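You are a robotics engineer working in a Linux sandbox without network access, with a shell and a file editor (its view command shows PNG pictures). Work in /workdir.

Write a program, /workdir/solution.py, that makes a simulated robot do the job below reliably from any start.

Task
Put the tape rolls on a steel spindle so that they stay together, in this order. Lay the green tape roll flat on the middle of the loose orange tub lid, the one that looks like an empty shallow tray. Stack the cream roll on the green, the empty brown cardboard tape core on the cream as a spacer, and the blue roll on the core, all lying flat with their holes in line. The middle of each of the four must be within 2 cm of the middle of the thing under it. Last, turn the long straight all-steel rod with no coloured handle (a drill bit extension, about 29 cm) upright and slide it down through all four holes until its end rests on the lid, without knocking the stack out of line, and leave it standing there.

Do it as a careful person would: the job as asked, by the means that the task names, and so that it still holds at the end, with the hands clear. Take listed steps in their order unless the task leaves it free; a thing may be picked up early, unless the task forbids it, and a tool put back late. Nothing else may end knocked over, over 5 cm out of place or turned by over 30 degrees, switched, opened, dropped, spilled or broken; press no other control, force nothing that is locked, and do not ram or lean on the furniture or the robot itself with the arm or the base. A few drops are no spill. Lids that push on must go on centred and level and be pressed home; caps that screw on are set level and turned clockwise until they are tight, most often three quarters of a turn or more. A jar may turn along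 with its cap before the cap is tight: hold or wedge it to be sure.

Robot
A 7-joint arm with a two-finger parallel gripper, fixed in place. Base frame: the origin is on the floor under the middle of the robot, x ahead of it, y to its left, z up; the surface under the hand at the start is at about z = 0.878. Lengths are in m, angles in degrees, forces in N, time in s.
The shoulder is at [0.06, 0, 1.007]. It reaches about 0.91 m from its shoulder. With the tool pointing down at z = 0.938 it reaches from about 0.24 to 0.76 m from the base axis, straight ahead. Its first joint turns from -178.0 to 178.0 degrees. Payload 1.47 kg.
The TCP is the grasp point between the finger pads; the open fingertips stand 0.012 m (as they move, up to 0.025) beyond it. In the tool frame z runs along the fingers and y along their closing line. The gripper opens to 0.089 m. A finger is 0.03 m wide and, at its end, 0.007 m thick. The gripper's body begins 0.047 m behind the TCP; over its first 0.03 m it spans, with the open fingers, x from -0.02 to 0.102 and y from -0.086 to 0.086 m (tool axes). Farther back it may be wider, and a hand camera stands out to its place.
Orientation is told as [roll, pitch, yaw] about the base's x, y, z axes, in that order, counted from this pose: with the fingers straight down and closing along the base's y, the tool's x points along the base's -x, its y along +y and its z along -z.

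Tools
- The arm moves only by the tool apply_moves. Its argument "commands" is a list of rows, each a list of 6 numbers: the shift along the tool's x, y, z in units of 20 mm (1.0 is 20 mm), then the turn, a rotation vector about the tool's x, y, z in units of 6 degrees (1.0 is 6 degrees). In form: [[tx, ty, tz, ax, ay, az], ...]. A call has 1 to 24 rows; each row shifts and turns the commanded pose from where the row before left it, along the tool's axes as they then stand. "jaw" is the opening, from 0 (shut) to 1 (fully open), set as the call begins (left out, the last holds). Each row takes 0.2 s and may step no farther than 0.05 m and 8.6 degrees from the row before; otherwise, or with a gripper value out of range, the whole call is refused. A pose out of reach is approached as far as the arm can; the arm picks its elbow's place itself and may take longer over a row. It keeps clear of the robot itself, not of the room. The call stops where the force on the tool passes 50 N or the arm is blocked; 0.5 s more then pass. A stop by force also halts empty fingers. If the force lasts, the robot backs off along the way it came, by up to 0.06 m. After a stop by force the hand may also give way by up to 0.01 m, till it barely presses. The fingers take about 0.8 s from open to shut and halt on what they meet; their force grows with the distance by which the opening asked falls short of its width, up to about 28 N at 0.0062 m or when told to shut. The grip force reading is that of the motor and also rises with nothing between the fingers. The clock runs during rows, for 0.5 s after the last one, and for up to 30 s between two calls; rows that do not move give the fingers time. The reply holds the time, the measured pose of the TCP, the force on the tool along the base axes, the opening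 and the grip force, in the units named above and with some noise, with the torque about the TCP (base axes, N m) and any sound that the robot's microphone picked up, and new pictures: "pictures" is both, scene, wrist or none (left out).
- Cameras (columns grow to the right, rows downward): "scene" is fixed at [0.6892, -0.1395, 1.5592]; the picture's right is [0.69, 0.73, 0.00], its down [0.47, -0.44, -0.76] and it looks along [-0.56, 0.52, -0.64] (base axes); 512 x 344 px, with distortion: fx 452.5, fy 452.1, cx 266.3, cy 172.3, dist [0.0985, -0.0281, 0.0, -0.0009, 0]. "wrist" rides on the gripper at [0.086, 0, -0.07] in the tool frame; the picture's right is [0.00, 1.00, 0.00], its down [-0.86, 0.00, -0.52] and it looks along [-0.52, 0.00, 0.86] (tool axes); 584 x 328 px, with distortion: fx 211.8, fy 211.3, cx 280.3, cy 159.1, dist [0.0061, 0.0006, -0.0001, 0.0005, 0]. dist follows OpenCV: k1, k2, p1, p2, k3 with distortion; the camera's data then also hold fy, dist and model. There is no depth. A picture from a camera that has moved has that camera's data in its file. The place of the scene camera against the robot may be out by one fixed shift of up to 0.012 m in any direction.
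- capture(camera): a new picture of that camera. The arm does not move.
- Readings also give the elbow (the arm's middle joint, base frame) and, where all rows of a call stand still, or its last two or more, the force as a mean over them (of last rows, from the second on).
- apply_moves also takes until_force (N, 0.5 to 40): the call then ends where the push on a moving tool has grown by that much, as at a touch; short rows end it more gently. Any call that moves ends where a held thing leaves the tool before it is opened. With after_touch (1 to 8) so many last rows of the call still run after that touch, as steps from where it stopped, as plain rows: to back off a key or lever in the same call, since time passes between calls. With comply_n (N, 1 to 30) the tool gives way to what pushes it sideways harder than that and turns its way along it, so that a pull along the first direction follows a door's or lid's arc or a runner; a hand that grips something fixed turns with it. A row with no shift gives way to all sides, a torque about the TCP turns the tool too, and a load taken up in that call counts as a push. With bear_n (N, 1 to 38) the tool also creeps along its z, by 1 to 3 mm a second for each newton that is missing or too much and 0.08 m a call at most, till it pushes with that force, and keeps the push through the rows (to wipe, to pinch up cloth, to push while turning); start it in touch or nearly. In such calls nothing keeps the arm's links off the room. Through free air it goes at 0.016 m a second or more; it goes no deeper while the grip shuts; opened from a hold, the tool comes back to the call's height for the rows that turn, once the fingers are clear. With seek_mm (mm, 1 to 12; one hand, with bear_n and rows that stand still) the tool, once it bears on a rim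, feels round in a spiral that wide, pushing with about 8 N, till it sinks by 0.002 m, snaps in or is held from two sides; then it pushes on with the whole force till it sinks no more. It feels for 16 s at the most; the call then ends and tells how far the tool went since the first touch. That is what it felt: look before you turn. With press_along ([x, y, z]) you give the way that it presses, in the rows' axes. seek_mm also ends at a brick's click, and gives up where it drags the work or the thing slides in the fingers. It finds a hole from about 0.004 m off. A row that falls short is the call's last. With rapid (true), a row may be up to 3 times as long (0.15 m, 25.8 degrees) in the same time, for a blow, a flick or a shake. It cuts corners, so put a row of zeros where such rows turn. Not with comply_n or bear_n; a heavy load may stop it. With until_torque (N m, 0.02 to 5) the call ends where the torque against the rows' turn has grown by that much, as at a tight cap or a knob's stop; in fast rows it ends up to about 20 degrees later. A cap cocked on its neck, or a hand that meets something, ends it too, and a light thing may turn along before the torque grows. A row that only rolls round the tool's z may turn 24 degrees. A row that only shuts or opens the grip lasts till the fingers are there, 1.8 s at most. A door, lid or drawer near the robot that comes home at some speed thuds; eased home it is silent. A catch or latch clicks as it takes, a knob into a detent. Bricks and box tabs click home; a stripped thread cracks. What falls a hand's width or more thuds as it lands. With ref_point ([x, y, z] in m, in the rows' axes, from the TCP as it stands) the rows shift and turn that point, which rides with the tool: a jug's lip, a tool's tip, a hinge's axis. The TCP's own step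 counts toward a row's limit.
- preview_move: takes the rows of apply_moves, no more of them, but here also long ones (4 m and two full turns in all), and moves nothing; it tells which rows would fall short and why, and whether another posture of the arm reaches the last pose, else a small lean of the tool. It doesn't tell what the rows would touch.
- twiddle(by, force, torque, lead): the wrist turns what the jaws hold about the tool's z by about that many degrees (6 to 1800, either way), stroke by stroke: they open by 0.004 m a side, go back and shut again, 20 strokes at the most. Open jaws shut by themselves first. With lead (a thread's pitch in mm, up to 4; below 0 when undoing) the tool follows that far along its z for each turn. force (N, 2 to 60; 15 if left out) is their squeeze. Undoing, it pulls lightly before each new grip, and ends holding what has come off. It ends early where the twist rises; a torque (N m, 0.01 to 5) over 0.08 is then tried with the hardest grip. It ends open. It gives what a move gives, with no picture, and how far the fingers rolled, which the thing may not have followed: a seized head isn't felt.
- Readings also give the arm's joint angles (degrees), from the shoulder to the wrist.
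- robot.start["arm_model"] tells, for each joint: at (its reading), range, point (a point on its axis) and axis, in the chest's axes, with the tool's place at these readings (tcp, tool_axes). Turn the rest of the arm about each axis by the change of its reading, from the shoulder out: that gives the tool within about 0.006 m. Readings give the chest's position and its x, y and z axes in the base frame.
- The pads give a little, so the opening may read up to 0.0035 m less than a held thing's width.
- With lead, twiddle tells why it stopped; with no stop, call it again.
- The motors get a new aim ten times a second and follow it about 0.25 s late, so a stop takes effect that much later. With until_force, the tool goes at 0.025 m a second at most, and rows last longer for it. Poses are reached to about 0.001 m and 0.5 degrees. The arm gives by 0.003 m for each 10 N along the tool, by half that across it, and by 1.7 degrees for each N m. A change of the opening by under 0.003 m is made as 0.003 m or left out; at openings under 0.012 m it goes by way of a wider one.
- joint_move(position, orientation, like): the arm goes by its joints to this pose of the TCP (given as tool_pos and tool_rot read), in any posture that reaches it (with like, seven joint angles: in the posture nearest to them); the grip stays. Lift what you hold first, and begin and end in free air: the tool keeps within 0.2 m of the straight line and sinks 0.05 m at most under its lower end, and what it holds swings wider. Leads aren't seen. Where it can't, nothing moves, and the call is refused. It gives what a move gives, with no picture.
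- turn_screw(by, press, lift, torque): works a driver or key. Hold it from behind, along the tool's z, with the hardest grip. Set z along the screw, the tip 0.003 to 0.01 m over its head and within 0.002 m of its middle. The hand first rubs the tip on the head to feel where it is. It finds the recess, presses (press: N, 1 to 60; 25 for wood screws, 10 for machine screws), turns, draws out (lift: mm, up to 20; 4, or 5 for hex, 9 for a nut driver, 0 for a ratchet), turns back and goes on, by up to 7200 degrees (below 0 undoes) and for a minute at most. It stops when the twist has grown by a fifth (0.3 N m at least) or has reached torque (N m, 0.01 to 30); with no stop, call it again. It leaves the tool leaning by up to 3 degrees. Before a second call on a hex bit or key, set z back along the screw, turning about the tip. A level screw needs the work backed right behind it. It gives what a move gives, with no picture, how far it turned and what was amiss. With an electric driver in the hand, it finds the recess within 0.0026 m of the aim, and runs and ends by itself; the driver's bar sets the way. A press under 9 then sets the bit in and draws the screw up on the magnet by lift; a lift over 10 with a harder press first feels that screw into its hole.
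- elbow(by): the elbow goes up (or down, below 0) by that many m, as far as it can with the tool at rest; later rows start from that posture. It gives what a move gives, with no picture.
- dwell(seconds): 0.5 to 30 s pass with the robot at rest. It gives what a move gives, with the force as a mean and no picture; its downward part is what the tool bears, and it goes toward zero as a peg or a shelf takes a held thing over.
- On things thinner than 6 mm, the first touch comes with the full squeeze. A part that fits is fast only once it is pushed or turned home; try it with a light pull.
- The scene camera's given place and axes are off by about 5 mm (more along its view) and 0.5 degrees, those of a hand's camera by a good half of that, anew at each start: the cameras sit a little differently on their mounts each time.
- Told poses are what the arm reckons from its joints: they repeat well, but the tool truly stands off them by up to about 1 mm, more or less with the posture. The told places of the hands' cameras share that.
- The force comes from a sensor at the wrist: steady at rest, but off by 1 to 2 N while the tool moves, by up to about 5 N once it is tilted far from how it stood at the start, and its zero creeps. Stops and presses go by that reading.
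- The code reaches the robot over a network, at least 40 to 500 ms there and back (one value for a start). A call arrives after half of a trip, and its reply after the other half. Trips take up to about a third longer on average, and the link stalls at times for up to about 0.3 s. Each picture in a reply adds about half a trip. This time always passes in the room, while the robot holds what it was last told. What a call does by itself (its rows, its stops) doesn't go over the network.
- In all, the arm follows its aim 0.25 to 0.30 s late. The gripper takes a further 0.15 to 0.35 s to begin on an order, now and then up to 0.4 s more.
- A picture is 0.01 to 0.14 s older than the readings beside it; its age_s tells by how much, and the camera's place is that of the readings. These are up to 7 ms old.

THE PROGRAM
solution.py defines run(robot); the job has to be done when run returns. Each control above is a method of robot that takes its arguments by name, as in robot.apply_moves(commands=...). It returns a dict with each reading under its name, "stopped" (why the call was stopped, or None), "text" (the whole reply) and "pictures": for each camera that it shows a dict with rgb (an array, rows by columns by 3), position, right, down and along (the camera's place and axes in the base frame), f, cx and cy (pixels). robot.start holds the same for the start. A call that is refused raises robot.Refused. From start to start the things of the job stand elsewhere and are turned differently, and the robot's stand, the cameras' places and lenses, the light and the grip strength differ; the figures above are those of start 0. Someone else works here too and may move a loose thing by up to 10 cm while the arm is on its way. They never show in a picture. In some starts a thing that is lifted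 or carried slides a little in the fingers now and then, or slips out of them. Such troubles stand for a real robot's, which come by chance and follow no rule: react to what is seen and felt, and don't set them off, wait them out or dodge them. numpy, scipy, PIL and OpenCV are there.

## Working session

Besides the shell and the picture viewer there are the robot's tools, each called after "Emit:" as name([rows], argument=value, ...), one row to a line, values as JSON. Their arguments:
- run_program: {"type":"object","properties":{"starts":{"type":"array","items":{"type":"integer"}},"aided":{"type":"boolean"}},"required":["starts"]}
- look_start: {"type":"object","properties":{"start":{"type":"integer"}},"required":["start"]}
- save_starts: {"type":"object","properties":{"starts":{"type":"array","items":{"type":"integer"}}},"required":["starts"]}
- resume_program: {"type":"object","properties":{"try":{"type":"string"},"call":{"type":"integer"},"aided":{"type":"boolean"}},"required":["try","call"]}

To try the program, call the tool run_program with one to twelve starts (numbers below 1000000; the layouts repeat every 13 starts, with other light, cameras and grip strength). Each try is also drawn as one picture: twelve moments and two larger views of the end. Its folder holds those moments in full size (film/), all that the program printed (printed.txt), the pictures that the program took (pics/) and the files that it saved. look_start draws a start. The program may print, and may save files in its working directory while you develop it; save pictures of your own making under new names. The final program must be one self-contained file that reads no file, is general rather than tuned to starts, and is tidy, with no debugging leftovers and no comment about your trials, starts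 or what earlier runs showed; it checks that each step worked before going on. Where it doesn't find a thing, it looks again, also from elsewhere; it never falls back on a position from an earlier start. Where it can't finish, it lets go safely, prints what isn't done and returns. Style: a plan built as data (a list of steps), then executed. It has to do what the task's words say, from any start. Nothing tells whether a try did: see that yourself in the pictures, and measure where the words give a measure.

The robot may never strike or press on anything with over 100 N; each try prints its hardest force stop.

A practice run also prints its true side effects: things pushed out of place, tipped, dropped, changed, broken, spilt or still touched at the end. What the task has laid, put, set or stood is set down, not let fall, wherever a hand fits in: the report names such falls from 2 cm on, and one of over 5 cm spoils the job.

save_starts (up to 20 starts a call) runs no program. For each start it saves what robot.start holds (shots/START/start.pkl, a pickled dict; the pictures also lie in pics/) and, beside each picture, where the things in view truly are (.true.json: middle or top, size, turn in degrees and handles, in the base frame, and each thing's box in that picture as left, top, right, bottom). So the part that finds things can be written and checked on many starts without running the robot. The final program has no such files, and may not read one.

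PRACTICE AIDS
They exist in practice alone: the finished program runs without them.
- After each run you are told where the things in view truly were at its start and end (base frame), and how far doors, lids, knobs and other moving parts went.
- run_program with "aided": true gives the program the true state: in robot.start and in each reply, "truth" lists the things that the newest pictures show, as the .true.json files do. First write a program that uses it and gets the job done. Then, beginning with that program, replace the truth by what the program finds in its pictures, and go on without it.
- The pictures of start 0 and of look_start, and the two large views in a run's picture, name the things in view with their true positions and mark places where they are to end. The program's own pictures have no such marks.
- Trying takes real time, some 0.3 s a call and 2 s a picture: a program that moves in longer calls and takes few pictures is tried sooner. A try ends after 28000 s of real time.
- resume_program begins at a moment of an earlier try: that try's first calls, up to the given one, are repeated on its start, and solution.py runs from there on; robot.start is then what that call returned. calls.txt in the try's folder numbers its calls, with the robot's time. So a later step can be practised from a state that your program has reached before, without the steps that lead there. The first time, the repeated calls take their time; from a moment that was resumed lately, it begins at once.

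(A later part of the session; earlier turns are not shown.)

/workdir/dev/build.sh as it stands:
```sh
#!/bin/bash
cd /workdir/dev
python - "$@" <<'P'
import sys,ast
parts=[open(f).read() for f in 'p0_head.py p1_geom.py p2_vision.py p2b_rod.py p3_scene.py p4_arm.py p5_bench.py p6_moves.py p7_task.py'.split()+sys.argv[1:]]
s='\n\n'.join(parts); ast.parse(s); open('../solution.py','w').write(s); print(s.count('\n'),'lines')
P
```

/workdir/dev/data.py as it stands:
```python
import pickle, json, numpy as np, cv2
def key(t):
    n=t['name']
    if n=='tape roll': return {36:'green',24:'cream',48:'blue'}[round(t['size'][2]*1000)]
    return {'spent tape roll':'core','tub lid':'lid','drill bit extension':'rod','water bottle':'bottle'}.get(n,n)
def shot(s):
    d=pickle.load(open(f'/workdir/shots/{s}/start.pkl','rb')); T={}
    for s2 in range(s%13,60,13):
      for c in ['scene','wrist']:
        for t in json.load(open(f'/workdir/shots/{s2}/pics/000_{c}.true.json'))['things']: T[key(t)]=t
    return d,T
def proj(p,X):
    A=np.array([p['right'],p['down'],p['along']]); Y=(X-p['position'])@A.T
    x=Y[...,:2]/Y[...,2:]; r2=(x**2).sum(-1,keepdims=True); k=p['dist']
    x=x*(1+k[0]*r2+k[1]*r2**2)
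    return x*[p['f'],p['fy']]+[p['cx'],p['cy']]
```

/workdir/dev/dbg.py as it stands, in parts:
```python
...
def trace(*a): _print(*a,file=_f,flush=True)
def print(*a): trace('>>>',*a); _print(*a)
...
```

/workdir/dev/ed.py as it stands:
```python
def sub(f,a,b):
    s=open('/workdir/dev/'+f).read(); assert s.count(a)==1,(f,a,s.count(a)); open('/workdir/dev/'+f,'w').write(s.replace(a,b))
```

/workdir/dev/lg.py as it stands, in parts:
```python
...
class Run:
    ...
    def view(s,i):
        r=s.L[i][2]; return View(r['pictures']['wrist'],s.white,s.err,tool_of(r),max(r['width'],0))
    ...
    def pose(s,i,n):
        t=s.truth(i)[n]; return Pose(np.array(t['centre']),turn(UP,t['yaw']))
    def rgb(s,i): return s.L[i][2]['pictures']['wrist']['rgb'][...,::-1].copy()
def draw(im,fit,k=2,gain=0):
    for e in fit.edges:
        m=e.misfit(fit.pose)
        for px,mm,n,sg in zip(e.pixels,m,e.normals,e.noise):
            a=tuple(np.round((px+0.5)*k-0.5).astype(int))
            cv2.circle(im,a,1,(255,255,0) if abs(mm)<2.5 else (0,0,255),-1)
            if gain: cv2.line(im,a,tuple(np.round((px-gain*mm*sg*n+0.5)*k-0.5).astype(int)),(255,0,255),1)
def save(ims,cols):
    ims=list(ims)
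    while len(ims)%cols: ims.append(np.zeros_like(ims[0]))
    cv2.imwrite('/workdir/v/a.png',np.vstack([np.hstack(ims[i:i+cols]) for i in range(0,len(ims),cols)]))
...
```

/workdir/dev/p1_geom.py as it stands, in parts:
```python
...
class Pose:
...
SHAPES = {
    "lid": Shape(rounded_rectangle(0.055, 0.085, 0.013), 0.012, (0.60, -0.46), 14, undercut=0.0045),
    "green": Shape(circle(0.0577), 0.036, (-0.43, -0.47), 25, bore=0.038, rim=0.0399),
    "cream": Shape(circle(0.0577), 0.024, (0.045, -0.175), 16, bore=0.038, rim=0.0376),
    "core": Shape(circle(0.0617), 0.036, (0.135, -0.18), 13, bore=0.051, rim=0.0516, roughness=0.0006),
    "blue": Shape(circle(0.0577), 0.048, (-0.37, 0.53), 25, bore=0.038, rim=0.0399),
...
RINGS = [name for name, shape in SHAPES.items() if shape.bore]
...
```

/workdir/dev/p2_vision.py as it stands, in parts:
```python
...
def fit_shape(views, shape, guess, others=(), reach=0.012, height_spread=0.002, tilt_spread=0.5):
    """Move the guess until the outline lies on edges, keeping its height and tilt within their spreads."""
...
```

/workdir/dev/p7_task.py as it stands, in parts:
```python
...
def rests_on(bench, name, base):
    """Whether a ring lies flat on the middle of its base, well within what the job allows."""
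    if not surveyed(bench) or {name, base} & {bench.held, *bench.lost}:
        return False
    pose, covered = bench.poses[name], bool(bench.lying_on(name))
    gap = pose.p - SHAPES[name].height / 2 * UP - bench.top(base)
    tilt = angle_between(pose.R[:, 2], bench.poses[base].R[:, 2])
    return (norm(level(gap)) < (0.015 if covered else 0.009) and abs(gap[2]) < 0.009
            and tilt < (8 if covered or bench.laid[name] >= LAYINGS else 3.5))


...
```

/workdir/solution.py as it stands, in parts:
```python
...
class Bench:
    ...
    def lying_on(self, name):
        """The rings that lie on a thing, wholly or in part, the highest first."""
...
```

Emit:
run_program(starts=[60,61,62,63,64,65,66,67,68,69,70,71])

```text
start 60: the program ran to its end; ended at 258 s after 137 calls; force stops 0; side effects: none; picture: runs/020_start60/film.png
truly, at the start (base frame, m): tape roll middle [0.325, 0.17, 0.916], turned 45.0 degrees; tub lid middle [0.191, 0.272, 0.903], turned 131.0 degrees; tape roll middle [0.113, 0.382, 0.909], turned 45.0 degrees; spent tape roll middle [0.419, 0.277, 0.916], turned 45.0 degrees; tape roll middle [0.488, 0.431, 0.922], turned 45.0 degrees; drill bit extension middle [0.309, 0.448, 0.904], turned 22.0 degrees; water bottle cap middle [0.033, 0.459, 1.095], turned 65.0 degrees; water bottle middle [0.034, 0.458, 0.992], turned 65.0 degrees; small mixing paddle middle [0.119, 0.542, 0.909], turned -39.0 degrees; spare cabinet panel middle [0.398, 0.504, 0.888], turned 44.0 degrees; half sandpaper sheet middle [-0.025, 0.64, 0.975], its own corners [[-0.024, 0.533, 0.975], [0.078, 0.669, 0.975], [-0.025, 0.747, 0.976], [-0.128, 0.611, 0.975]], 100% lying open
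truly, at the end (base frame, m): tape roll middle [0.191, 0.271, 0.927], turned 53.0 degrees; tub lid middle [0.191, 0.273, 0.903], turned 131.0 degrees; tape roll middle [0.193, 0.27, 0.957], turned 0.0 degrees; spent tape roll middle [0.194, 0.269, 0.987], turned 67.0 degrees; tape roll middle [0.195, 0.266, 1.029], turned -1.0 degrees; drill bit extension middle [0.196, 0.264, 1.046], turned -117.0 degrees; hose swivel middle [0.612, 0.399, 0.913], turned 25.0 degrees; spare cabinet panel middle [0.398, 0.504, 0.888], turned 44.0 degrees; water bottle cap middle [0.033, 0.459, 1.095], turned 65.0 degrees; water bottle middle [0.034, 0.459, 0.992], turned 65.0 degrees
truly, parts that move: spray bottle trigger turns from 0 (shut) to 24 (open) degrees: -0 at the start, -0 to -0 on the way, -0 at the end; grey caulking gun trigger turns from 0 (shut) to 26 (open) degrees: -0 at the start, -0 to -0 on the way, -0 at the end
Done.

start 61: the program ran to its end; ended at 276 s after 135 calls; force stops 0; side effects: none; picture: runs/020_start61/film.png
truly, at the start (base frame, m): tape roll middle [0.325, 0.17, 0.916], turned 45.0 degrees; tub lid middle [0.204, 0.272, 0.903], turned -34.0 degrees; tape roll middle [0.113, 0.382, 0.909], turned 45.0 degrees; spent tape roll middle [0.419, 0.277, 0.916], turned 45.0 degrees; tape roll middle [0.488, 0.431, 0.922], turned 45.0 degrees; drill bit extension middle [0.309, 0.448, 0.904], turned 22.0 degrees; water bottle cap middle [0.033, 0.459, 1.095], turned 65.0 degrees; water bottle middle [0.034, 0.458, 0.992], turned 65.0 degrees; half sandpaper sheet middle [-0.025, 0.64, 0.975], its own corners [[-0.024, 0.533, 0.975], [0.078, 0.669, 0.975], [-0.025, 0.747, 0.976], [-0.128, 0.611, 0.975]],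 100% lying open; small mixing paddle middle [0.119, 0.542, 0.909], turned -39.0 degrees; patch compound tub middle [-0.018, 0.647, 0.926], turned 49.0 degrees
truly, at the end (base frame, m): tape roll middle [0.204, 0.27, 0.927], turned 54.0 degrees; tub lid middle [0.204, 0.272, 0.903], turned -34.0 degrees; tape roll middle [0.207, 0.263, 0.957], turned 59.0 degrees; spent tape roll middle [0.205, 0.267, 0.987], turned 55.0 degrees; tape roll middle [0.206, 0.265, 1.029], turned 44.0 degrees; drill bit extension middle [0.207, 0.266, 1.046], turned -134.0 degrees; nail set middle [0.569, 0.336, 0.905], turned -17.0 degrees; spray bottle trigger middle [0.687, 0.131, 0.982], turned to -0.0 degrees (shut 0.0, open 24.0); sandpaper pack middle [0.571, -0.006, 0.882], turned 43.0 degrees; spare cabinet panel middle [0.398, 0.504, 0.888], turned 44.0 degrees; nut driver middle [0.587, 0.495, 0.908], turned 31.0 degrees; water bottle cap middle [0.033, 0.459, 1.095], turned 65.0 degrees
truly, parts that move: spray bottle trigger turns from 0 (shut) to 24 (open) degrees: -0 at the start, -0 to -0 on the way, -0 at the end
Done.

start 62: the program ran to its end; ended at 265 s after 134 calls; force stops 0; side effects: none; picture: runs/020_start62/film.png
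truly, at the start (base frame, m): tape roll middle [0.431, 0.134, 0.916], turned 45.0 degrees; tub lid middle [0.307, 0.204, 0.903], turned -44.0 degrees; tape roll middle [0.219, 0.346, 0.909], turned 45.0 degrees; spent tape roll middle [0.525, 0.242, 0.916], turned 45.0 degrees; tape roll middle [0.594, 0.396, 0.922], turned 45.0 degrees; drill bit extension middle [0.415, 0.413, 0.904], turned 22.0 degrees; sandpaper pack middle [0.677, -0.041, 0.882], turned 43.0 degrees; spray bottle trigger middle [0.793, 0.096, 0.982], turned to -0.0 degrees (shut 0.0, open 24.0)
truly, at the end (base frame, m): tape roll middle [0.306, 0.201, 0.927], turned 66.0 degrees; tub lid middle [0.307, 0.204, 0.903], turned -44.0 degrees; tape roll middle [0.306, 0.199, 0.957], turned 21.0 degrees; spent tape roll middle [0.306, 0.197, 0.987], turned 46.0 degrees; tape roll middle [0.305, 0.196, 1.029], turned 44.0 degrees; drill bit extension middle [0.302, 0.195, 1.046], turned -142.0 degrees; sandpaper pack middle [0.677, -0.041, 0.882], turned 43.0 degrees; spray bottle trigger middle [0.793, 0.096, 0.982], turned to -0.0 degrees (shut 0.0, open 24.0); nail set middle [0.675, 0.301, 0.905], turned -17.0 degrees
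truly, parts that move: spray bottle trigger turns from 0 (shut) to 24 (open) degrees: -0 at the start, -0 to -0 on the way, -0 at the end; grey caulking gun trigger turns from 0 (shut) to 26 (open) degrees: -0 at the start, -0 to -0 on the way, -0 at the end
Done.

start 63: the program ran to its end; ended at 240 s after 135 calls; force stops 0; side effects: none; picture: runs/020_start63/film.png
truly, at the start (base frame, m): tape roll middle [0.396, 0.17, 0.916], turned 45.0 degrees; tub lid middle [0.304, 0.29, 0.903], turned 135.0 degrees; tape roll middle [0.162, 0.34, 0.909], turned -54.0 degrees; spent tape roll middle [0.49, 0.277, 0.916], turned 45.0 degrees; tape roll middle [0.559, 0.431, 0.922], turned 45.0 degrees; drill bit extension middle [0.38, 0.448, 0.904], turned 22.0 degrees; water bottle cap middle [0.104, 0.459, 1.095], turned 65.0 degrees
truly, at the end (base frame, m): tape roll middle [0.306, 0.289, 0.927], turned 89.0 degrees; tub lid middle [0.305, 0.291, 0.903], turned 135.0 degrees; tape roll middle [0.309, 0.289, 0.957], turned 1.0 degrees; spent tape roll middle [0.312, 0.292, 0.987], turned 53.0 degrees; tape roll middle [0.312, 0.292, 1.029], turned 57.0 degrees; drill bit extension middle [0.311, 0.292, 1.046], turned -131.0 degrees; nail set middle [0.64, 0.336, 0.905], turned -17.0 degrees; spray bottle trigger middle [0.758, 0.131, 0.982], turned to -0.0 degrees (shut 0.0, open 24.0); sandpaper pack middle [0.642, -0.006, 0.882], turned 43.0 degrees; hose swivel middle [0.682, 0.4, 0.913], turned 25.0 degrees; spare cabinet panel middle [0.469, 0.504, 0.888], turned 44.0 degrees; nut driver middle [0.658, 0.495, 0.908], turned 31.0 degrees; water bottle cap middle [0.104, 0.459, 1.095], turned 65.0 degrees
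truly, parts that move: spray bottle trigger turns from 0 (shut) to 24 (open) degrees: -0 at the start, -0 to -0 on the way, -0 at the end
Done.

start 64: the program ran to its end; ended at 305 s after 135 calls; force stops 0; side effects: none; picture: runs/020_start64/film.png
truly, at the start (base frame, m): tape roll middle [0.457, 0.107, 0.916], turned 142.0 degrees; tub lid middle [0.339, 0.255, 0.903], turned 135.0 degrees; tape roll middle [0.219, 0.346, 0.909], turned 45.0 degrees; spent tape roll middle [0.525, 0.242, 0.916], turned 45.0 degrees; tape roll middle [0.594, 0.396, 0.922], turned 45.0 degrees; drill bit extension middle [0.415, 0.413, 0.904], turned 22.0 degrees; water bottle cap middle [0.14, 0.423, 1.095], turned 65.0 degrees; water bottle middle [0.14, 0.423, 0.992], turned 65.0 degrees; spare cabinet panel middle [0.504, 0.469, 0.888], turned 44.0 degrees; small mixing paddle middle [0.225, 0.507, 0.909], turned -39.0 degrees; nail set middle [0.675, 0.3, 0.905], turned -17.0 degrees
truly, at the end (base frame, m): tape roll middle [0.34, 0.258, 0.927], turned -139.0 degrees; tub lid middle [0.34, 0.255, 0.903], turned 135.0 degrees; tape roll middle [0.342, 0.258, 0.957], turned 67.0 degrees; spent tape roll middle [0.342, 0.259, 0.987], turned 57.0 degrees; tape roll middle [0.341, 0.259, 1.029], turned 46.0 degrees; drill bit extension middle [0.343, 0.258, 1.046], turned -137.0 degrees; nail set middle [0.675, 0.3, 0.905], turned -17.0 degrees; sandpaper pack middle [0.677, -0.041, 0.882], turned 43.0 degrees; spray bottle trigger middle [0.793, 0.096, 0.982], turned to -0.0 degrees (shut 0.0, open 24.0); hose swivel middle [0.718, 0.364, 0.913], turned 25.0 degrees; spare cabinet panel middle [0.504, 0.469, 0.888], turned 44.0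 degrees; water bottle cap middle [0.14, 0.423, 1.095], turned 65.0 degrees
truly, parts that move: spray bottle trigger turns from 0 (shut) to 24 (open) degrees: -0 at the start, -0 to -0 on the way, -0 at the end
Done.

start 65: the program ran to its end; ended at 249 s after 135 calls; force stops 0; side effects: none; picture: runs/020_start65/film.png
truly, at the start (base frame, m): tape roll middle [0.325, 0.17, 0.916], turned 45.0 degrees; tub lid middle [0.233, 0.29, 0.903], turned 135.0 degrees; tape roll middle [0.123, 0.369, 0.909], turned 53.0 degrees; spent tape roll middle [0.419, 0.277, 0.916], turned 45.0 degrees; tape roll middle [0.488, 0.431, 0.922], turned 45.0 degrees; drill bit extension middle [0.309, 0.448, 0.904], turned 22.0 degrees; water bottle cap middle [0.033, 0.459, 1.095], turned 65.0 degrees; water bottle middle [0.034, 0.458, 0.992], turned 65.0 degrees; small mixing paddle middle [0.119, 0.542, 0.909], turned -39.0 degrees; spare cabinet panel middle [0.398, 0.504, 0.888], turned 44.0 degrees; half sandpaper sheet middle [-0.025, 0.64, 0.975], its own corners [[-0.024, 0.533, 0.975], [0.078, 0.669, 0.975], [-0.026, 0.747, 0.976], [-0.128, 0.611, 0.975]], 100% lying open; patch compound tub middle [-0.018, 0.647, 0.926], turned 49.0 degrees; spray wand middle [0.347, 0.713, 0.915], turned 13.0 degrees
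truly, at the end (base frame, m): tape roll middle [0.233, 0.289, 0.927], turned 68.0 degrees; tub lid middle [0.234, 0.29, 0.903], turned 135.0 degrees; tape roll middle [0.234, 0.289, 0.957], turned 110.0 degrees; spent tape roll middle [0.234, 0.289, 0.987], turned 58.0 degrees; tape roll middle [0.236, 0.288, 1.029], turned 11.0 degrees; drill bit extension middle [0.235, 0.289, 1.046], turned -137.0 degrees; nail set middle [0.569, 0.336, 0.905], turned -17.0 degrees; hose swivel middle [0.612, 0.4, 0.913], turned 25.0 degrees; spare cabinet panel middle [0.398, 0.504, 0.888], turned 44.0 degrees; nut driver middle [0.587, 0.495, 0.908], turned 31.0 degrees; water bottle cap middle [0.033, 0.459, 1.095], turned 65.0 degrees; spray gun extension middle [0.648, 0.507, 0.919], turned 33.0 degrees
truly, parts that move: spray bottle trigger turns from 0 (shut) to 24 (open) degrees: -0 at the start, -0 to -0 on the way, -0 at the end
Done.

start 66: the program ran to its end; ended at 288 s after 155 calls; force stops 0; side effects: none; picture: runs/020_start66/film.png
truly, at the start (base frame, m): tape roll middle [0.361, 0.205, 0.916], turned 45.0 degrees; tub lid middle [0.269, 0.325, 0.903], turned 135.0 degrees; tape roll middle [0.188, 0.44, 0.909], turned -140.0 degrees; spent tape roll middle [0.455, 0.313, 0.916], turned 45.0 degrees; tape roll middle [0.523, 0.467, 0.922], turned 45.0 degrees; drill bit extension middle [0.344, 0.484, 0.904], turned 22.0 degrees; sandpaper pack middle [0.607, 0.03, 0.882], turned 43.0 degrees
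truly, at the end (base frame, m): tape roll middle [0.27, 0.324, 0.927], turned 89.0 degrees; tub lid middle [0.269, 0.325, 0.903], turned 135.0 degrees; tape roll middle [0.273, 0.326, 0.957], turned 162.0 degrees; spent tape roll middle [0.273, 0.326, 0.987], turned 57.0 degrees; tape roll middle [0.275, 0.323, 1.029], turned 46.0 degrees; drill bit extension middle [0.273, 0.323, 1.046], turned -139.0 degrees; nail set middle [0.605, 0.371, 0.905], turned -17.0 degrees; hose swivel middle [0.647, 0.435, 0.913], turned 25.0 degrees; spare cabinet panel middle [0.434, 0.539, 0.888], turned 44.0 degrees; nut driver middle [0.622, 0.53, 0.908], turned 31.0 degrees; water bottle cap middle [0.069, 0.494, 1.095], turned 65.0 degrees
truly, parts that move: spray bottle trigger turns from 0 (shut) to 24 (open) degrees: -0 at the start, -0 to -0 on the way, -0 at the end; grey caulking gun trigger turns from 0 (shut) to 26 (open) degrees: -0 at the start, -0 to -0 on the way, -0 at the end
Done.

start 67: the program ran to its end; ended at 294 s after 135 calls; force stops 0; side effects: none; picture: runs/020_start67/film.png
truly, at the start (base frame, m): tape roll middle [0.431, 0.205, 0.916], turned 45.0 degrees; tub lid middle [0.304, 0.28, 0.903], turned 136.0 degrees; tape roll middle [0.219, 0.417, 0.909], turned 45.0 degrees; spent tape roll middle [0.525, 0.313, 0.916], turned 45.0 degrees; tape roll middle [0.594, 0.467, 0.922], turned 45.0 degrees; drill bit extension middle [0.415, 0.484, 0.904], turned 22.0 degrees; water bottle cap middle [0.14, 0.494, 1.095], turned 65.0 degrees; water bottle middle [0.14, 0.494, 0.992], turned 65.0 degrees; small mixing paddle middle [0.225, 0.578, 0.909], turned -39.0 degrees; half sandpaper sheet middle [0.081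, 0.675, 0.975], its own corners [[0.082, 0.568, 0.975], [0.185, 0.704, 0.975], [0.081, 0.782, 0.976], [-0.022, 0.647, 0.975]], 100% lying open; patch compound tub middle [0.089, 0.682, 0.926], turned 49.0 degrees; spare cabinet panel middle [0.504, 0.539, 0.888], turned 44.0 degrees
truly, at the end (base frame, m): tape roll middle [0.302, 0.279, 0.927], turned 67.0 degrees; tub lid middle [0.305, 0.281, 0.903], turned 136.0 degrees; tape roll middle [0.303, 0.277, 0.957], turned 44.0 degrees; spent tape roll middle [0.304, 0.277, 0.987], turned 57.0 degrees; tape roll middle [0.304, 0.276, 1.029], turned 45.0 degrees; drill bit extension middle [0.304, 0.275, 1.046], turned -132.0 degrees; sandpaper pack middle [0.677, 0.03, 0.882], turned 43.0 degrees; nail set middle [0.675, 0.371, 0.905], turned -17.0 degrees; spray bottle trigger middle [0.793, 0.167, 0.982], turned to -0.0 degrees (shut 0.0, open 24.0); hose swivel middle [0.718, 0.435, 0.913], turned 25.0 degrees; spare cabinet panel middle [0.504, 0.539, 0.888], turned 44.0 degrees
truly, parts that move: spray bottle trigger turns from 0 (shut) to 24 (open) degrees: -0 at the start, -0 to -0 on the way, -0 at the end; grey caulking gun trigger turns from 0 (shut) to 26 (open) degrees: -0 at the start, -0 to -0 on the way, -0 at the end
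Done.

start 68: the program ran to its end; ended at 299 s after 154 calls; force stops 0; side effects: none; picture: runs/020_start68/film.png
truly, at the start (base frame, m): tape roll middle [0.396, 0.24, 0.916], turned 45.0 degrees; tub lid middle [0.304, 0.361, 0.903], turned 135.0 degrees; tape roll middle [0.17, 0.413, 0.909], turned 138.0 degrees; spent tape roll middle [0.49, 0.348, 0.916], turned 45.0 degrees; tape roll middle [0.559, 0.502, 0.922], turned 45.0 degrees; drill bit extension middle [0.38, 0.519, 0.904], turned 22.0 degrees; water bottle cap middle [0.104, 0.529, 1.095], turned 65.0 degrees; water bottle middle [0.104, 0.529, 0.992], turned 65.0 degrees; small mixing paddle middle [0.189, 0.613, 0.909], turned -39.0 degrees; half sandpaper sheet middle [0.046, 0.711, 0.975], its own corners [[0.047, 0.604, 0.975], [0.149, 0.739, 0.975], [0.045, 0.818, 0.976], [-0.057, 0.682, 0.975]], 100% lying open
truly, at the end (base frame, m): tape roll middle [0.306, 0.356, 0.927], turned 89.0 degrees; tub lid middle [0.305, 0.358, 0.903], turned 135.0 degrees; tape roll middle [0.307, 0.354, 0.957], turned -177.0 degrees; spent tape roll middle [0.308, 0.355, 0.987], turned 56.0 degrees; tape roll middle [0.307, 0.352, 1.029], turned 55.0 degrees; drill bit extension middle [0.306, 0.354, 1.046], turned -125.0 degrees; nail set middle [0.64, 0.407, 0.905], turned -17.0 degrees; spray bottle trigger middle [0.758, 0.202, 0.982], turned to -0.0 degrees (shut 0.0, open 24.0); sandpaper pack middle [0.642, 0.065, 0.882], turned 43.0 degrees; hose swivel middle [0.682, 0.47, 0.913], turned 25.0 degrees; spare cabinet panel middle [0.469, 0.575, 0.888], turned 44.0 degrees; nut driver middle [0.658, 0.566, 0.908], turned 31.0 degrees; spray bottle middle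 [0.79, 0.211, 0.887], turned -165.0 degrees
truly, parts that move: spray bottle trigger turns from 0 (shut) to 24 (open) degrees: -0 at the start, -0 to -0 on the way, -0 at the end; grey caulking gun trigger turns from 0 (shut) to 26 (open) degrees: -0 at the start, -0 to -0 on the way, -0 at the end
Done.

start 69: the program ran to its end; ended at 256 s after 135 calls; force stops 0; side effects: none; picture: runs/020_start69/film.png
truly, at the start (base frame, m): tape roll middle [0.431, 0.205, 0.916], turned 45.0 degrees; tub lid middle [0.339, 0.325, 0.903], turned 135.0 degrees; tape roll middle [0.219, 0.417, 0.909], turned 45.0 degrees; spent tape roll middle [0.542, 0.29, 0.916], turned -37.0 degrees; tape roll middle [0.594, 0.467, 0.922], turned 45.0 degrees; drill bit extension middle [0.415, 0.484, 0.904], turned 22.0 degrees; water bottle cap middle [0.14, 0.494, 1.095], turned 65.0 degrees; water bottle middle [0.14, 0.494, 0.992], turned 65.0 degrees; spare cabinet panel middle [0.504, 0.539, 0.888], turned 44.0 degrees; small mixing paddle middle [0.225, 0.578, 0.909], turned -39.0 degrees; nail set middle [0.675, 0.371, 0.905], turned -17.0 degrees
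truly, at the end (base frame, m): tape roll middle [0.34, 0.324, 0.927], turned 60.0 degrees; tub lid middle [0.34, 0.326, 0.903], turned 135.0 degrees; tape roll middle [0.341, 0.324, 0.957], turned 56.0 degrees; spent tape roll middle [0.341, 0.324, 0.987], turned -23.0 degrees; tape roll middle [0.34, 0.323, 1.029], turned 45.0 degrees; drill bit extension middle [0.343, 0.321, 1.046], turned -131.0 degrees; nail set middle [0.675, 0.371, 0.905], turned -17.0 degrees; sandpaper pack middle [0.677, 0.03, 0.882], turned 43.0 degrees; hose swivel middle [0.718, 0.435, 0.913], turned 25.0 degrees; spare cabinet panel middle [0.504, 0.539, 0.888], turned 44.0 degrees; nut driver middle [0.693, 0.53, 0.908], turned 31.0 degrees; water bottle cap middle [0.14, 0.494, 1.095], turned 65.0 degrees
truly, parts that move: spray bottle trigger turns from 0 (shut) to 24 (open) degrees: -0 at the start, -0 to -0 on the way, -0 at the end; grey caulking gun trigger turns from 0 (shut) to 26 (open) degrees: -0 at the start, -0 to -0 on the way, -0 at the end
Done.

start 70: the program ran to its end; ended at 263 s after 135 calls; force stops 0; side effects: none; picture: runs/020_start70/film.png
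truly, at the start (base frame, m): tape roll middle [0.431, 0.205, 0.916], turned 45.0 degrees; tub lid middle [0.339, 0.325, 0.903], turned 135.0 degrees; tape roll middle [0.219, 0.417, 0.909], turned 45.0 degrees; spent tape roll middle [0.56, 0.29, 0.916], turned -151.0 degrees; tape roll middle [0.594, 0.467, 0.922], turned 45.0 degrees; drill bit extension middle [0.415, 0.484, 0.904], turned 22.0 degrees; sandpaper pack middle [0.677, 0.03, 0.882], turned 43.0 degrees
truly, at the end (base frame, m): tape roll middle [0.338, 0.323, 0.927], turned 35.0 degrees; tub lid middle [0.34, 0.326, 0.903], turned 135.0 degrees; tape roll middle [0.339, 0.323, 0.957], turned 54.0 degrees; spent tape roll middle [0.341, 0.323, 0.987], turned -139.0 degrees; tape roll middle [0.339, 0.321, 1.029], turned 45.0 degrees; drill bit extension middle [0.342, 0.32, 1.046], turned -132.0 degrees; nail set middle [0.675, 0.371, 0.905], turned -17.0 degrees; spray bottle trigger middle [0.793, 0.167, 0.982], turned to -0.0 degrees (shut 0.0, open 24.0); sandpaper pack middle [0.677, 0.03, 0.882], turned 43.0 degrees; hose swivel middle [0.718, 0.435, 0.913], turned 25.0 degrees; spare cabinet panel middle [0.504, 0.539, 0.888], turned 44.0 degrees; nut driver middle [0.693, 0.53, 0.908], turned 31.0 degrees; water bottle cap middle [0.14, 0.494, 1.095], turned 65.0 degrees
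truly, parts that move: spray bottle trigger turns from 0 (shut) to 24 (open) degrees: -0 at the start, -0 to -0 on the way, -0 at the end; grey caulking gun trigger turns from 0 (shut) to 26 (open) degrees: -0 at the start, -0 to -0 on the way, -0 at the end
Done.

start 71: the program ran to its end; ended at 311 s after 155 calls; force stops 0; side effects: none; picture: runs/020_start71/film.png
truly, at the start (base frame, m): tape roll middle [0.396, 0.17, 0.916], turned 45.0 degrees; tub lid middle [0.304, 0.29, 0.903], turned 135.0 degrees; tape roll middle [0.155, 0.339, 0.909], turned 46.0 degrees; spent tape roll middle [0.49, 0.277, 0.916], turned 45.0 degrees; tape roll middle [0.559, 0.431, 0.922], turned 45.0 degrees; drill bit extension middle [0.38, 0.448, 0.904], turned 22.0 degrees; nail set middle [0.64, 0.336, 0.905], turned -17.0 degrees; water bottle cap middle [0.104, 0.459, 1.095], turned 65.0 degrees; spare cabinet panel middle [0.469, 0.504, 0.888], turned 44.0 degrees; hose swivel middle [0.682, 0.399, 0.913], turned 25.0 degrees; spray bottle trigger middle [0.758, 0.131, 0.982], turned to -0.0 degrees (shut 0.0, open 24.0); water bottle middle [0.104, 0.458, 0.992], turned 65.0 degrees; nut driver middle [0.658, 0.495, 0.908], turned 31.0 degrees
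truly, at the end (base frame, m): tape roll middle [0.307, 0.287, 0.927], turned 89.0 degrees; tub lid middle [0.306, 0.289, 0.903], turned 134.0 degrees; tape roll middle [0.309, 0.289, 0.957], turned 79.0 degrees; spent tape roll middle [0.31, 0.29, 0.987], turned 56.0 degrees; tape roll middle [0.309, 0.289, 1.029], turned 56.0 degrees; drill bit extension middle [0.309, 0.286, 1.046], turned -131.0 degrees; nail set middle [0.64, 0.336, 0.905], turned -17.0 degrees; spray bottle trigger middle [0.758, 0.131, 0.982], turned to -0.0 degrees (shut 0.0, open 24.0); sandpaper pack middle [0.642, -0.006, 0.882], turned 43.0 degrees; hose swivel middle [0.682, 0.399, 0.913], turned 25.0 degrees; spare cabinet panel middle [0.469, 0.504, 0.888], turned 44.0 degrees; nut driver middle [0.658, 0.495, 0.908], turned 31.0 degrees
truly, parts that move: spray bottle trigger turns from 0 (shut) to 24 (open) degrees: -0 at the start, -0 to -0 on the way, -0 at the end
Done.
```

View /workdir/runs/020_start61/film.png

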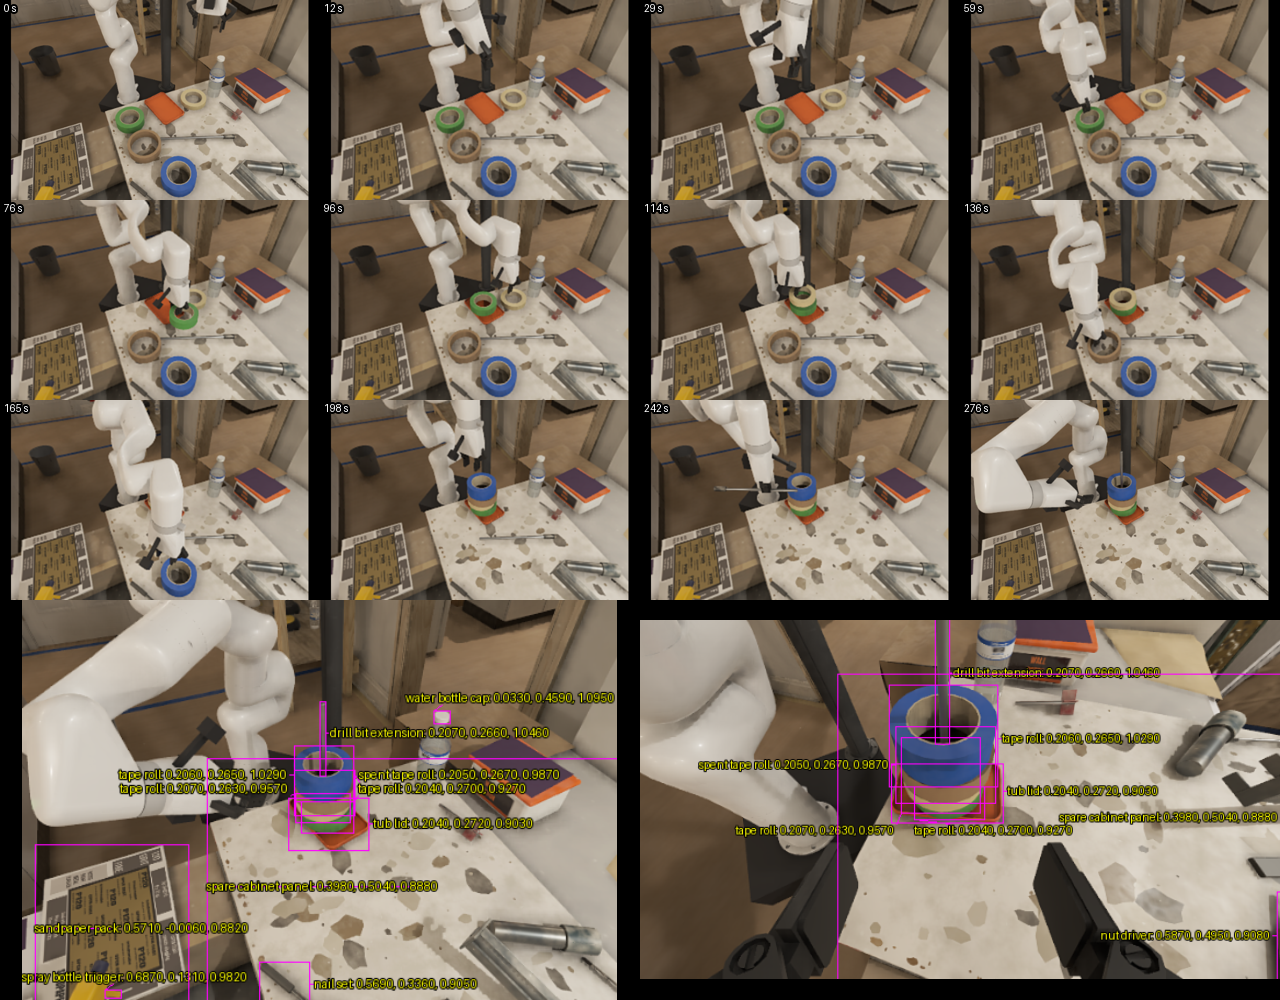

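```bash
cd /workdir/runs; grep -H "held rod\|elsewhere\|False" 020*/trace.txt | cut -c1-120; grep -n "measure\|held\|covered cream" 020_start61/trace.txt | sed -n '8,26p' | cut -c1-130; grep -c "" 020*/printed.txt | tr '\n' ' '
```

```text
020_start60/trace.txt:     held rod [-38.    0.   19.4] swing -1.5 seen
020_start61/trace.txt:     elsewhere cream [0.2072 0.261  0.9599] tilt 0.0 0.62 55
020_start61/trace.txt:     elsewhere cream [0.2073 0.2612 0.9594] tilt 0.0 0.26 15
020_start61/trace.txt:     held rod [-38.    0.   19.6] swing -1.0 seen
020_start61/trace.txt:     elsewhere cream [0.2085 0.2621 0.9593] tilt 0.0 0.67 26
020_start62/trace.txt:     held rod [-38.    0.   20.5] swing 0.8 seen
020_start62/trace.txt:     elsewhere core [0.3115 0.1906 0.9878] tilt 0.0 0.63 46
020_start63/trace.txt:     held rod [-38.    0.   19.5] swing -1.2 seen
020_start63/trace.txt:     elsewhere core [0.3164 0.2855 0.9878] tilt 0.0 0.62 46
020_start64/trace.txt:     held rod [-38.    0.   19.8] swing -0.8 seen
020_start65/trace.txt:     held rod [-38.    0.   20.1] swing 0.0 seen
020_start65/trace.txt:     elsewhere core [0.2434 0.2875 0.9881] tilt 0.0 0.58 42
020_start66/trace.txt:     held rod [-38.   0.  21.] swing 1.7 seen
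020_start67/trace.txt:     held rod [-38.    0.   19.6] swing -1.0 seen
020_start67/trace.txt:     elsewhere core [0.3116 0.2737 0.9879] tilt 0.0 0.6 45
020_start68/trace.txt:     held rod [-38.    0.   19.5] swing -1.2 seen
020_start68/trace.txt:     elsewhere core [0.3138 0.3467 0.9881] tilt 0.0 0.59 44
020_start69/trace.txt:     held rod [-37.8   0.   23.9] swing 7.8 seen
020_start70/trace.txt:     held rod [-38.    0.   19.9] swing -0.5 seen
020_start70/trace.txt:     elsewhere core [0.3436 0.3159 0.9871] tilt 0.0 0.55 41
020_start71/trace.txt:     held rod [-38.    0.   20.1] swing 0.0 hidden
69:     covered cream [0.1127 0.3812 0.9094] tilt 0.0
76:     measure True cream [0.1133 0.3804 0.9096] tilt 0.0
79:     measure True cream [0.1137 0.3805 0.9095] tilt 0.0
85:     held cream [0.1143 0.3808 0.9233] tilt 0.4 in hand [  0.  -45.3  18.5]
91:     held cream [0.1803 0.3904 0.9823] tilt 0.2 in hand [  0.  -45.3  18.4]
92:     measure True green [0.203  0.2682 0.9281] tilt 0.0
96:     held cream [0.2029 0.2681 0.9782] tilt 0.2 in hand [  0.  -45.3  18.4]
104:     measure True cream [0.2047 0.2667 0.959 ] tilt 0.0
107:     covered cream [0.2047 0.2667 0.959 ] tilt 0.0
114:     measure True core [0.4193 0.2765 0.9158] tilt 0.0
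117:     measure True core [0.4195 0.2764 0.9163] tilt 0.0
123:     held core [0.4197 0.2761 0.9312] tilt 0.2 in hand [  0.  -54.2  11.7]
129:     held core [0.1992 0.3917 1.0143] tilt 0.3 in hand [  0.  -54.2  11.4]
130:     measure True cream [0.2048 0.2674 0.9594] tilt 0.0
134:     held core [0.2052 0.268  1.01  ] tilt 0.2 in hand [  0.  -54.2  11.3]
142:     measure True core [0.2053 0.2661 0.9879] tilt 0.0
146:     covered cream [0.2048 0.2674 0.9594] tilt 0.0
153:     measure True blue [0.4882 0.4301 0.9223] tilt 0.0
156:     measure True blue [0.4882 0.4302 0.9223] tilt 0.0
020_start60/printed.txt:1 020_start61/printed.txt:1 020_start62/printed.txt:1 020_start63/printed.txt:1 020_start64/printed.txt:1 020_start65/printed.txt:1 020_start66/printed.txt:1 020_start67/printed.txt:1 020_start68/printed.txt:1 020_start69/printed.txt:1 020_start70/printed.txt:1 020_start71/printed.txt:1 
```

```bash
cd /workdir/dev; grep -B3 "elsewhere core" ../runs/020_start6[23]/trace.txt | cut -c1-150; cat > t28.py <<'E'
from lg import *
ims=[]
for n in ('020_start62','020_start63'):
    r=Run(n); tr=open(r.dir+'/trace.txt').read().split('\n')
    k=[j for j,l in enumerate(tr) if 'elsewhere core' in l][0]
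    i=int([l for l in tr[:k] if l.startswith('#')][-1].split()[0][1:])
    def last(name,upto):
        l=[l for l in tr[:upto] if l.startswith(('     measure True '+name,'     covered '+name))][-1]
        return Pose(np.array(l[l.index('[')+1:l.index(']')].split(),float),np.eye(3))
    P={m:last(m,k) for m in RINGS}; v=r.view(i); l=tr[k]; e=Pose(np.array(l[l.index('[')+1:l.index(']')].split(),float),np.eye(3))
    for g in (P['core'],e):
        f=fit_shape([v],SHAPES['core'],g,[(m,P[m]) for m in RINGS if m!='core'])
        print(f.support,f.count,f.edges[0].expected,(f.pose.p-P['core'].p)*1000)
        im=cv2.resize(r.rgb(i),None,fx=2,fy=2); draw(im,f,2); ims.append(im[100:620,200:850])
save(ims,2)
E
python t28.py
```

```text
../runs/020_start62/trace.txt-#133 check_rod/inspect_stack/go_and_look/travel 263.5 [0.4236, 0.0581, 1.116] [0.4, 62.0, -50.8] F [0.1, -0.4, -0.4] w 0
../runs/020_start62/trace.txt-#134 check_rod/inspect_stack/go_and_look/look 264.4 [0.4236, 0.0581, 1.1158] [0.3, 62.1, -50.8] F [0.3, -0.3, -0.5] w 0.
../runs/020_start62/trace.txt-     still blue True 0.97 140 [0.2 0.3 0.7]
../runs/020_start62/trace.txt:     elsewhere core [0.3115 0.1906 0.9878] tilt 0.0 0.63 46
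--
../runs/020_start63/trace.txt-#134 check_rod/inspect_stack/go_and_look/travel 238.9 [0.4457, 0.169, 1.1162] [0.2, 62.1, -40.3] F [-1.1, 0.6, 0.9] w 0.
../runs/020_start63/trace.txt-#135 check_rod/inspect_stack/go_and_look/look 239.7 [0.4459, 0.1687, 1.1157] [0.2, 62.2, -40.3] F [-0.9, 0.7, 0.7] w 0.0
../runs/020_start63/trace.txt-     still blue True 0.97 140 [-0.3  0.3  0.2]
../runs/020_start63/trace.txt:     elsewhere core [0.3164 0.2855 0.9878] tilt 0.0 0.62 46
0.7878787878787878 26 33 [0.4 0.7 0.1]
0.589041095890411 43 73 [ 5.5 -5.2  0.2]
0.7352941176470589 25 34 [ 0.6  0.6 -0. ]
0.6133333333333333 46 75 [ 4.6 -6.6  0.2]
```

View /workdir/v/a.png

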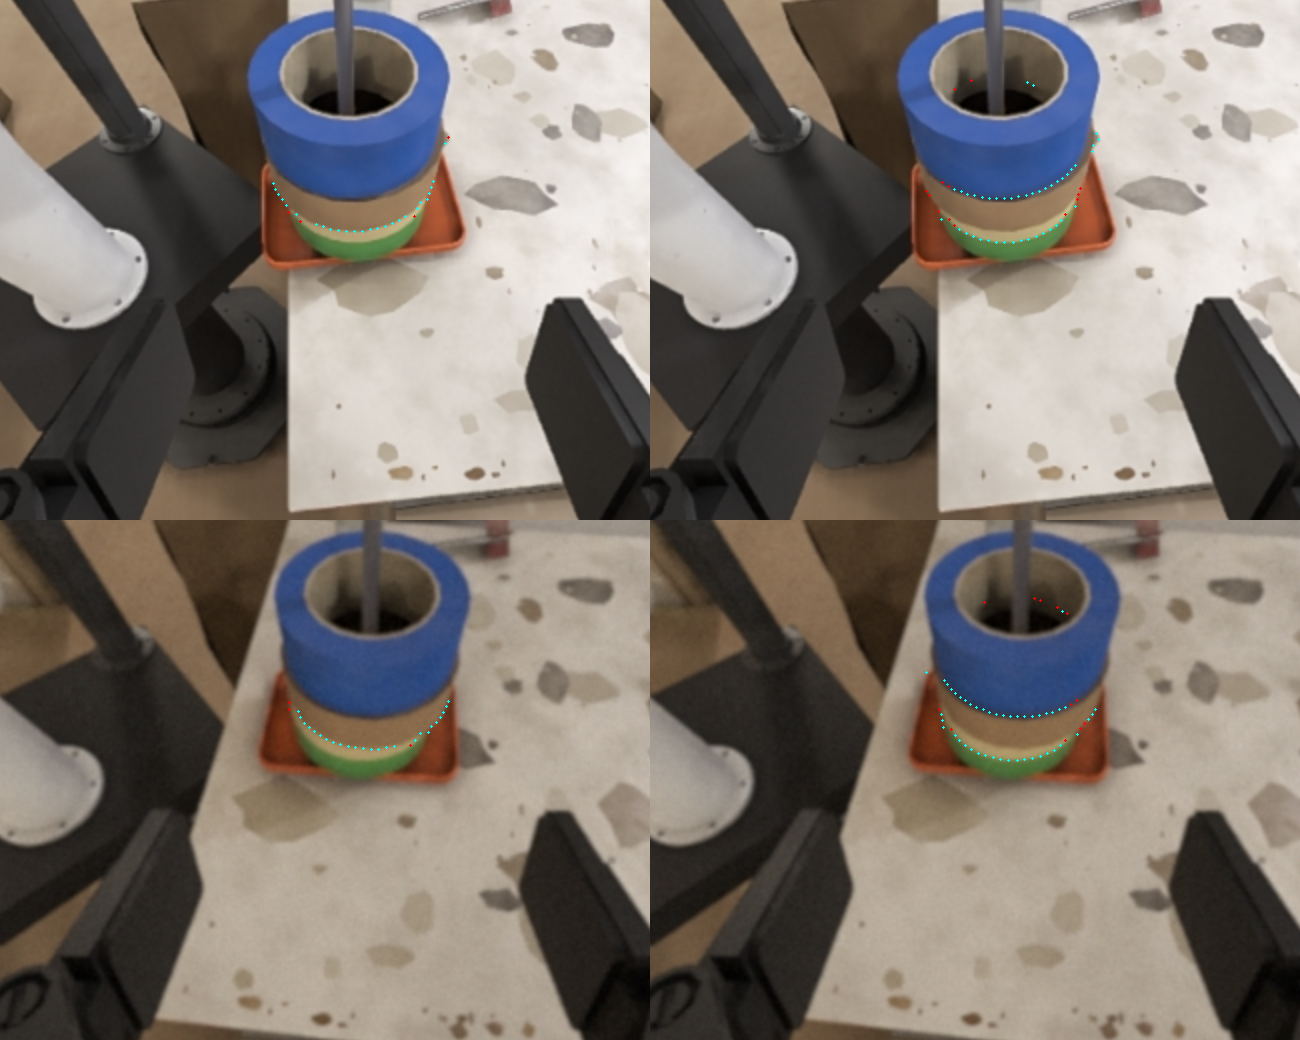

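```bash
cd /workdir/dev; python - <<'E'
from ed import sub
sub('p7_task.py','''    pose, covered = bench.poses[name], bool(bench.lying_on(name))
''','''    pose, pinned = bench.poses[name], bench.rod_in or bool(bench.lying_on(name))
''')
sub('p7_task.py','(0.015 if covered else 0.009)','(0.015 if pinned else 0.009)')
sub('p7_task.py','(8 if covered or bench.laid','(8 if pinned or bench.laid')
sub('p7_task.py','''"""Whether a ring lies flat on the middle of its base, well within what the job allows."""''','''"""Whether a ring lies flat on the middle of its base; the limits are tighter while it can still be laid again."""''')
E
./build.sh; awk 'length>120' ../solution.py; grep -n "open(\|pickle\|truth\|trace" ../solution.py; cp ../solution.py final_v1.py; md5sum ../solution.py
```

```text
1703 lines
009083d6d0e04a56a8506c86559f7e20  ../solution.py
```

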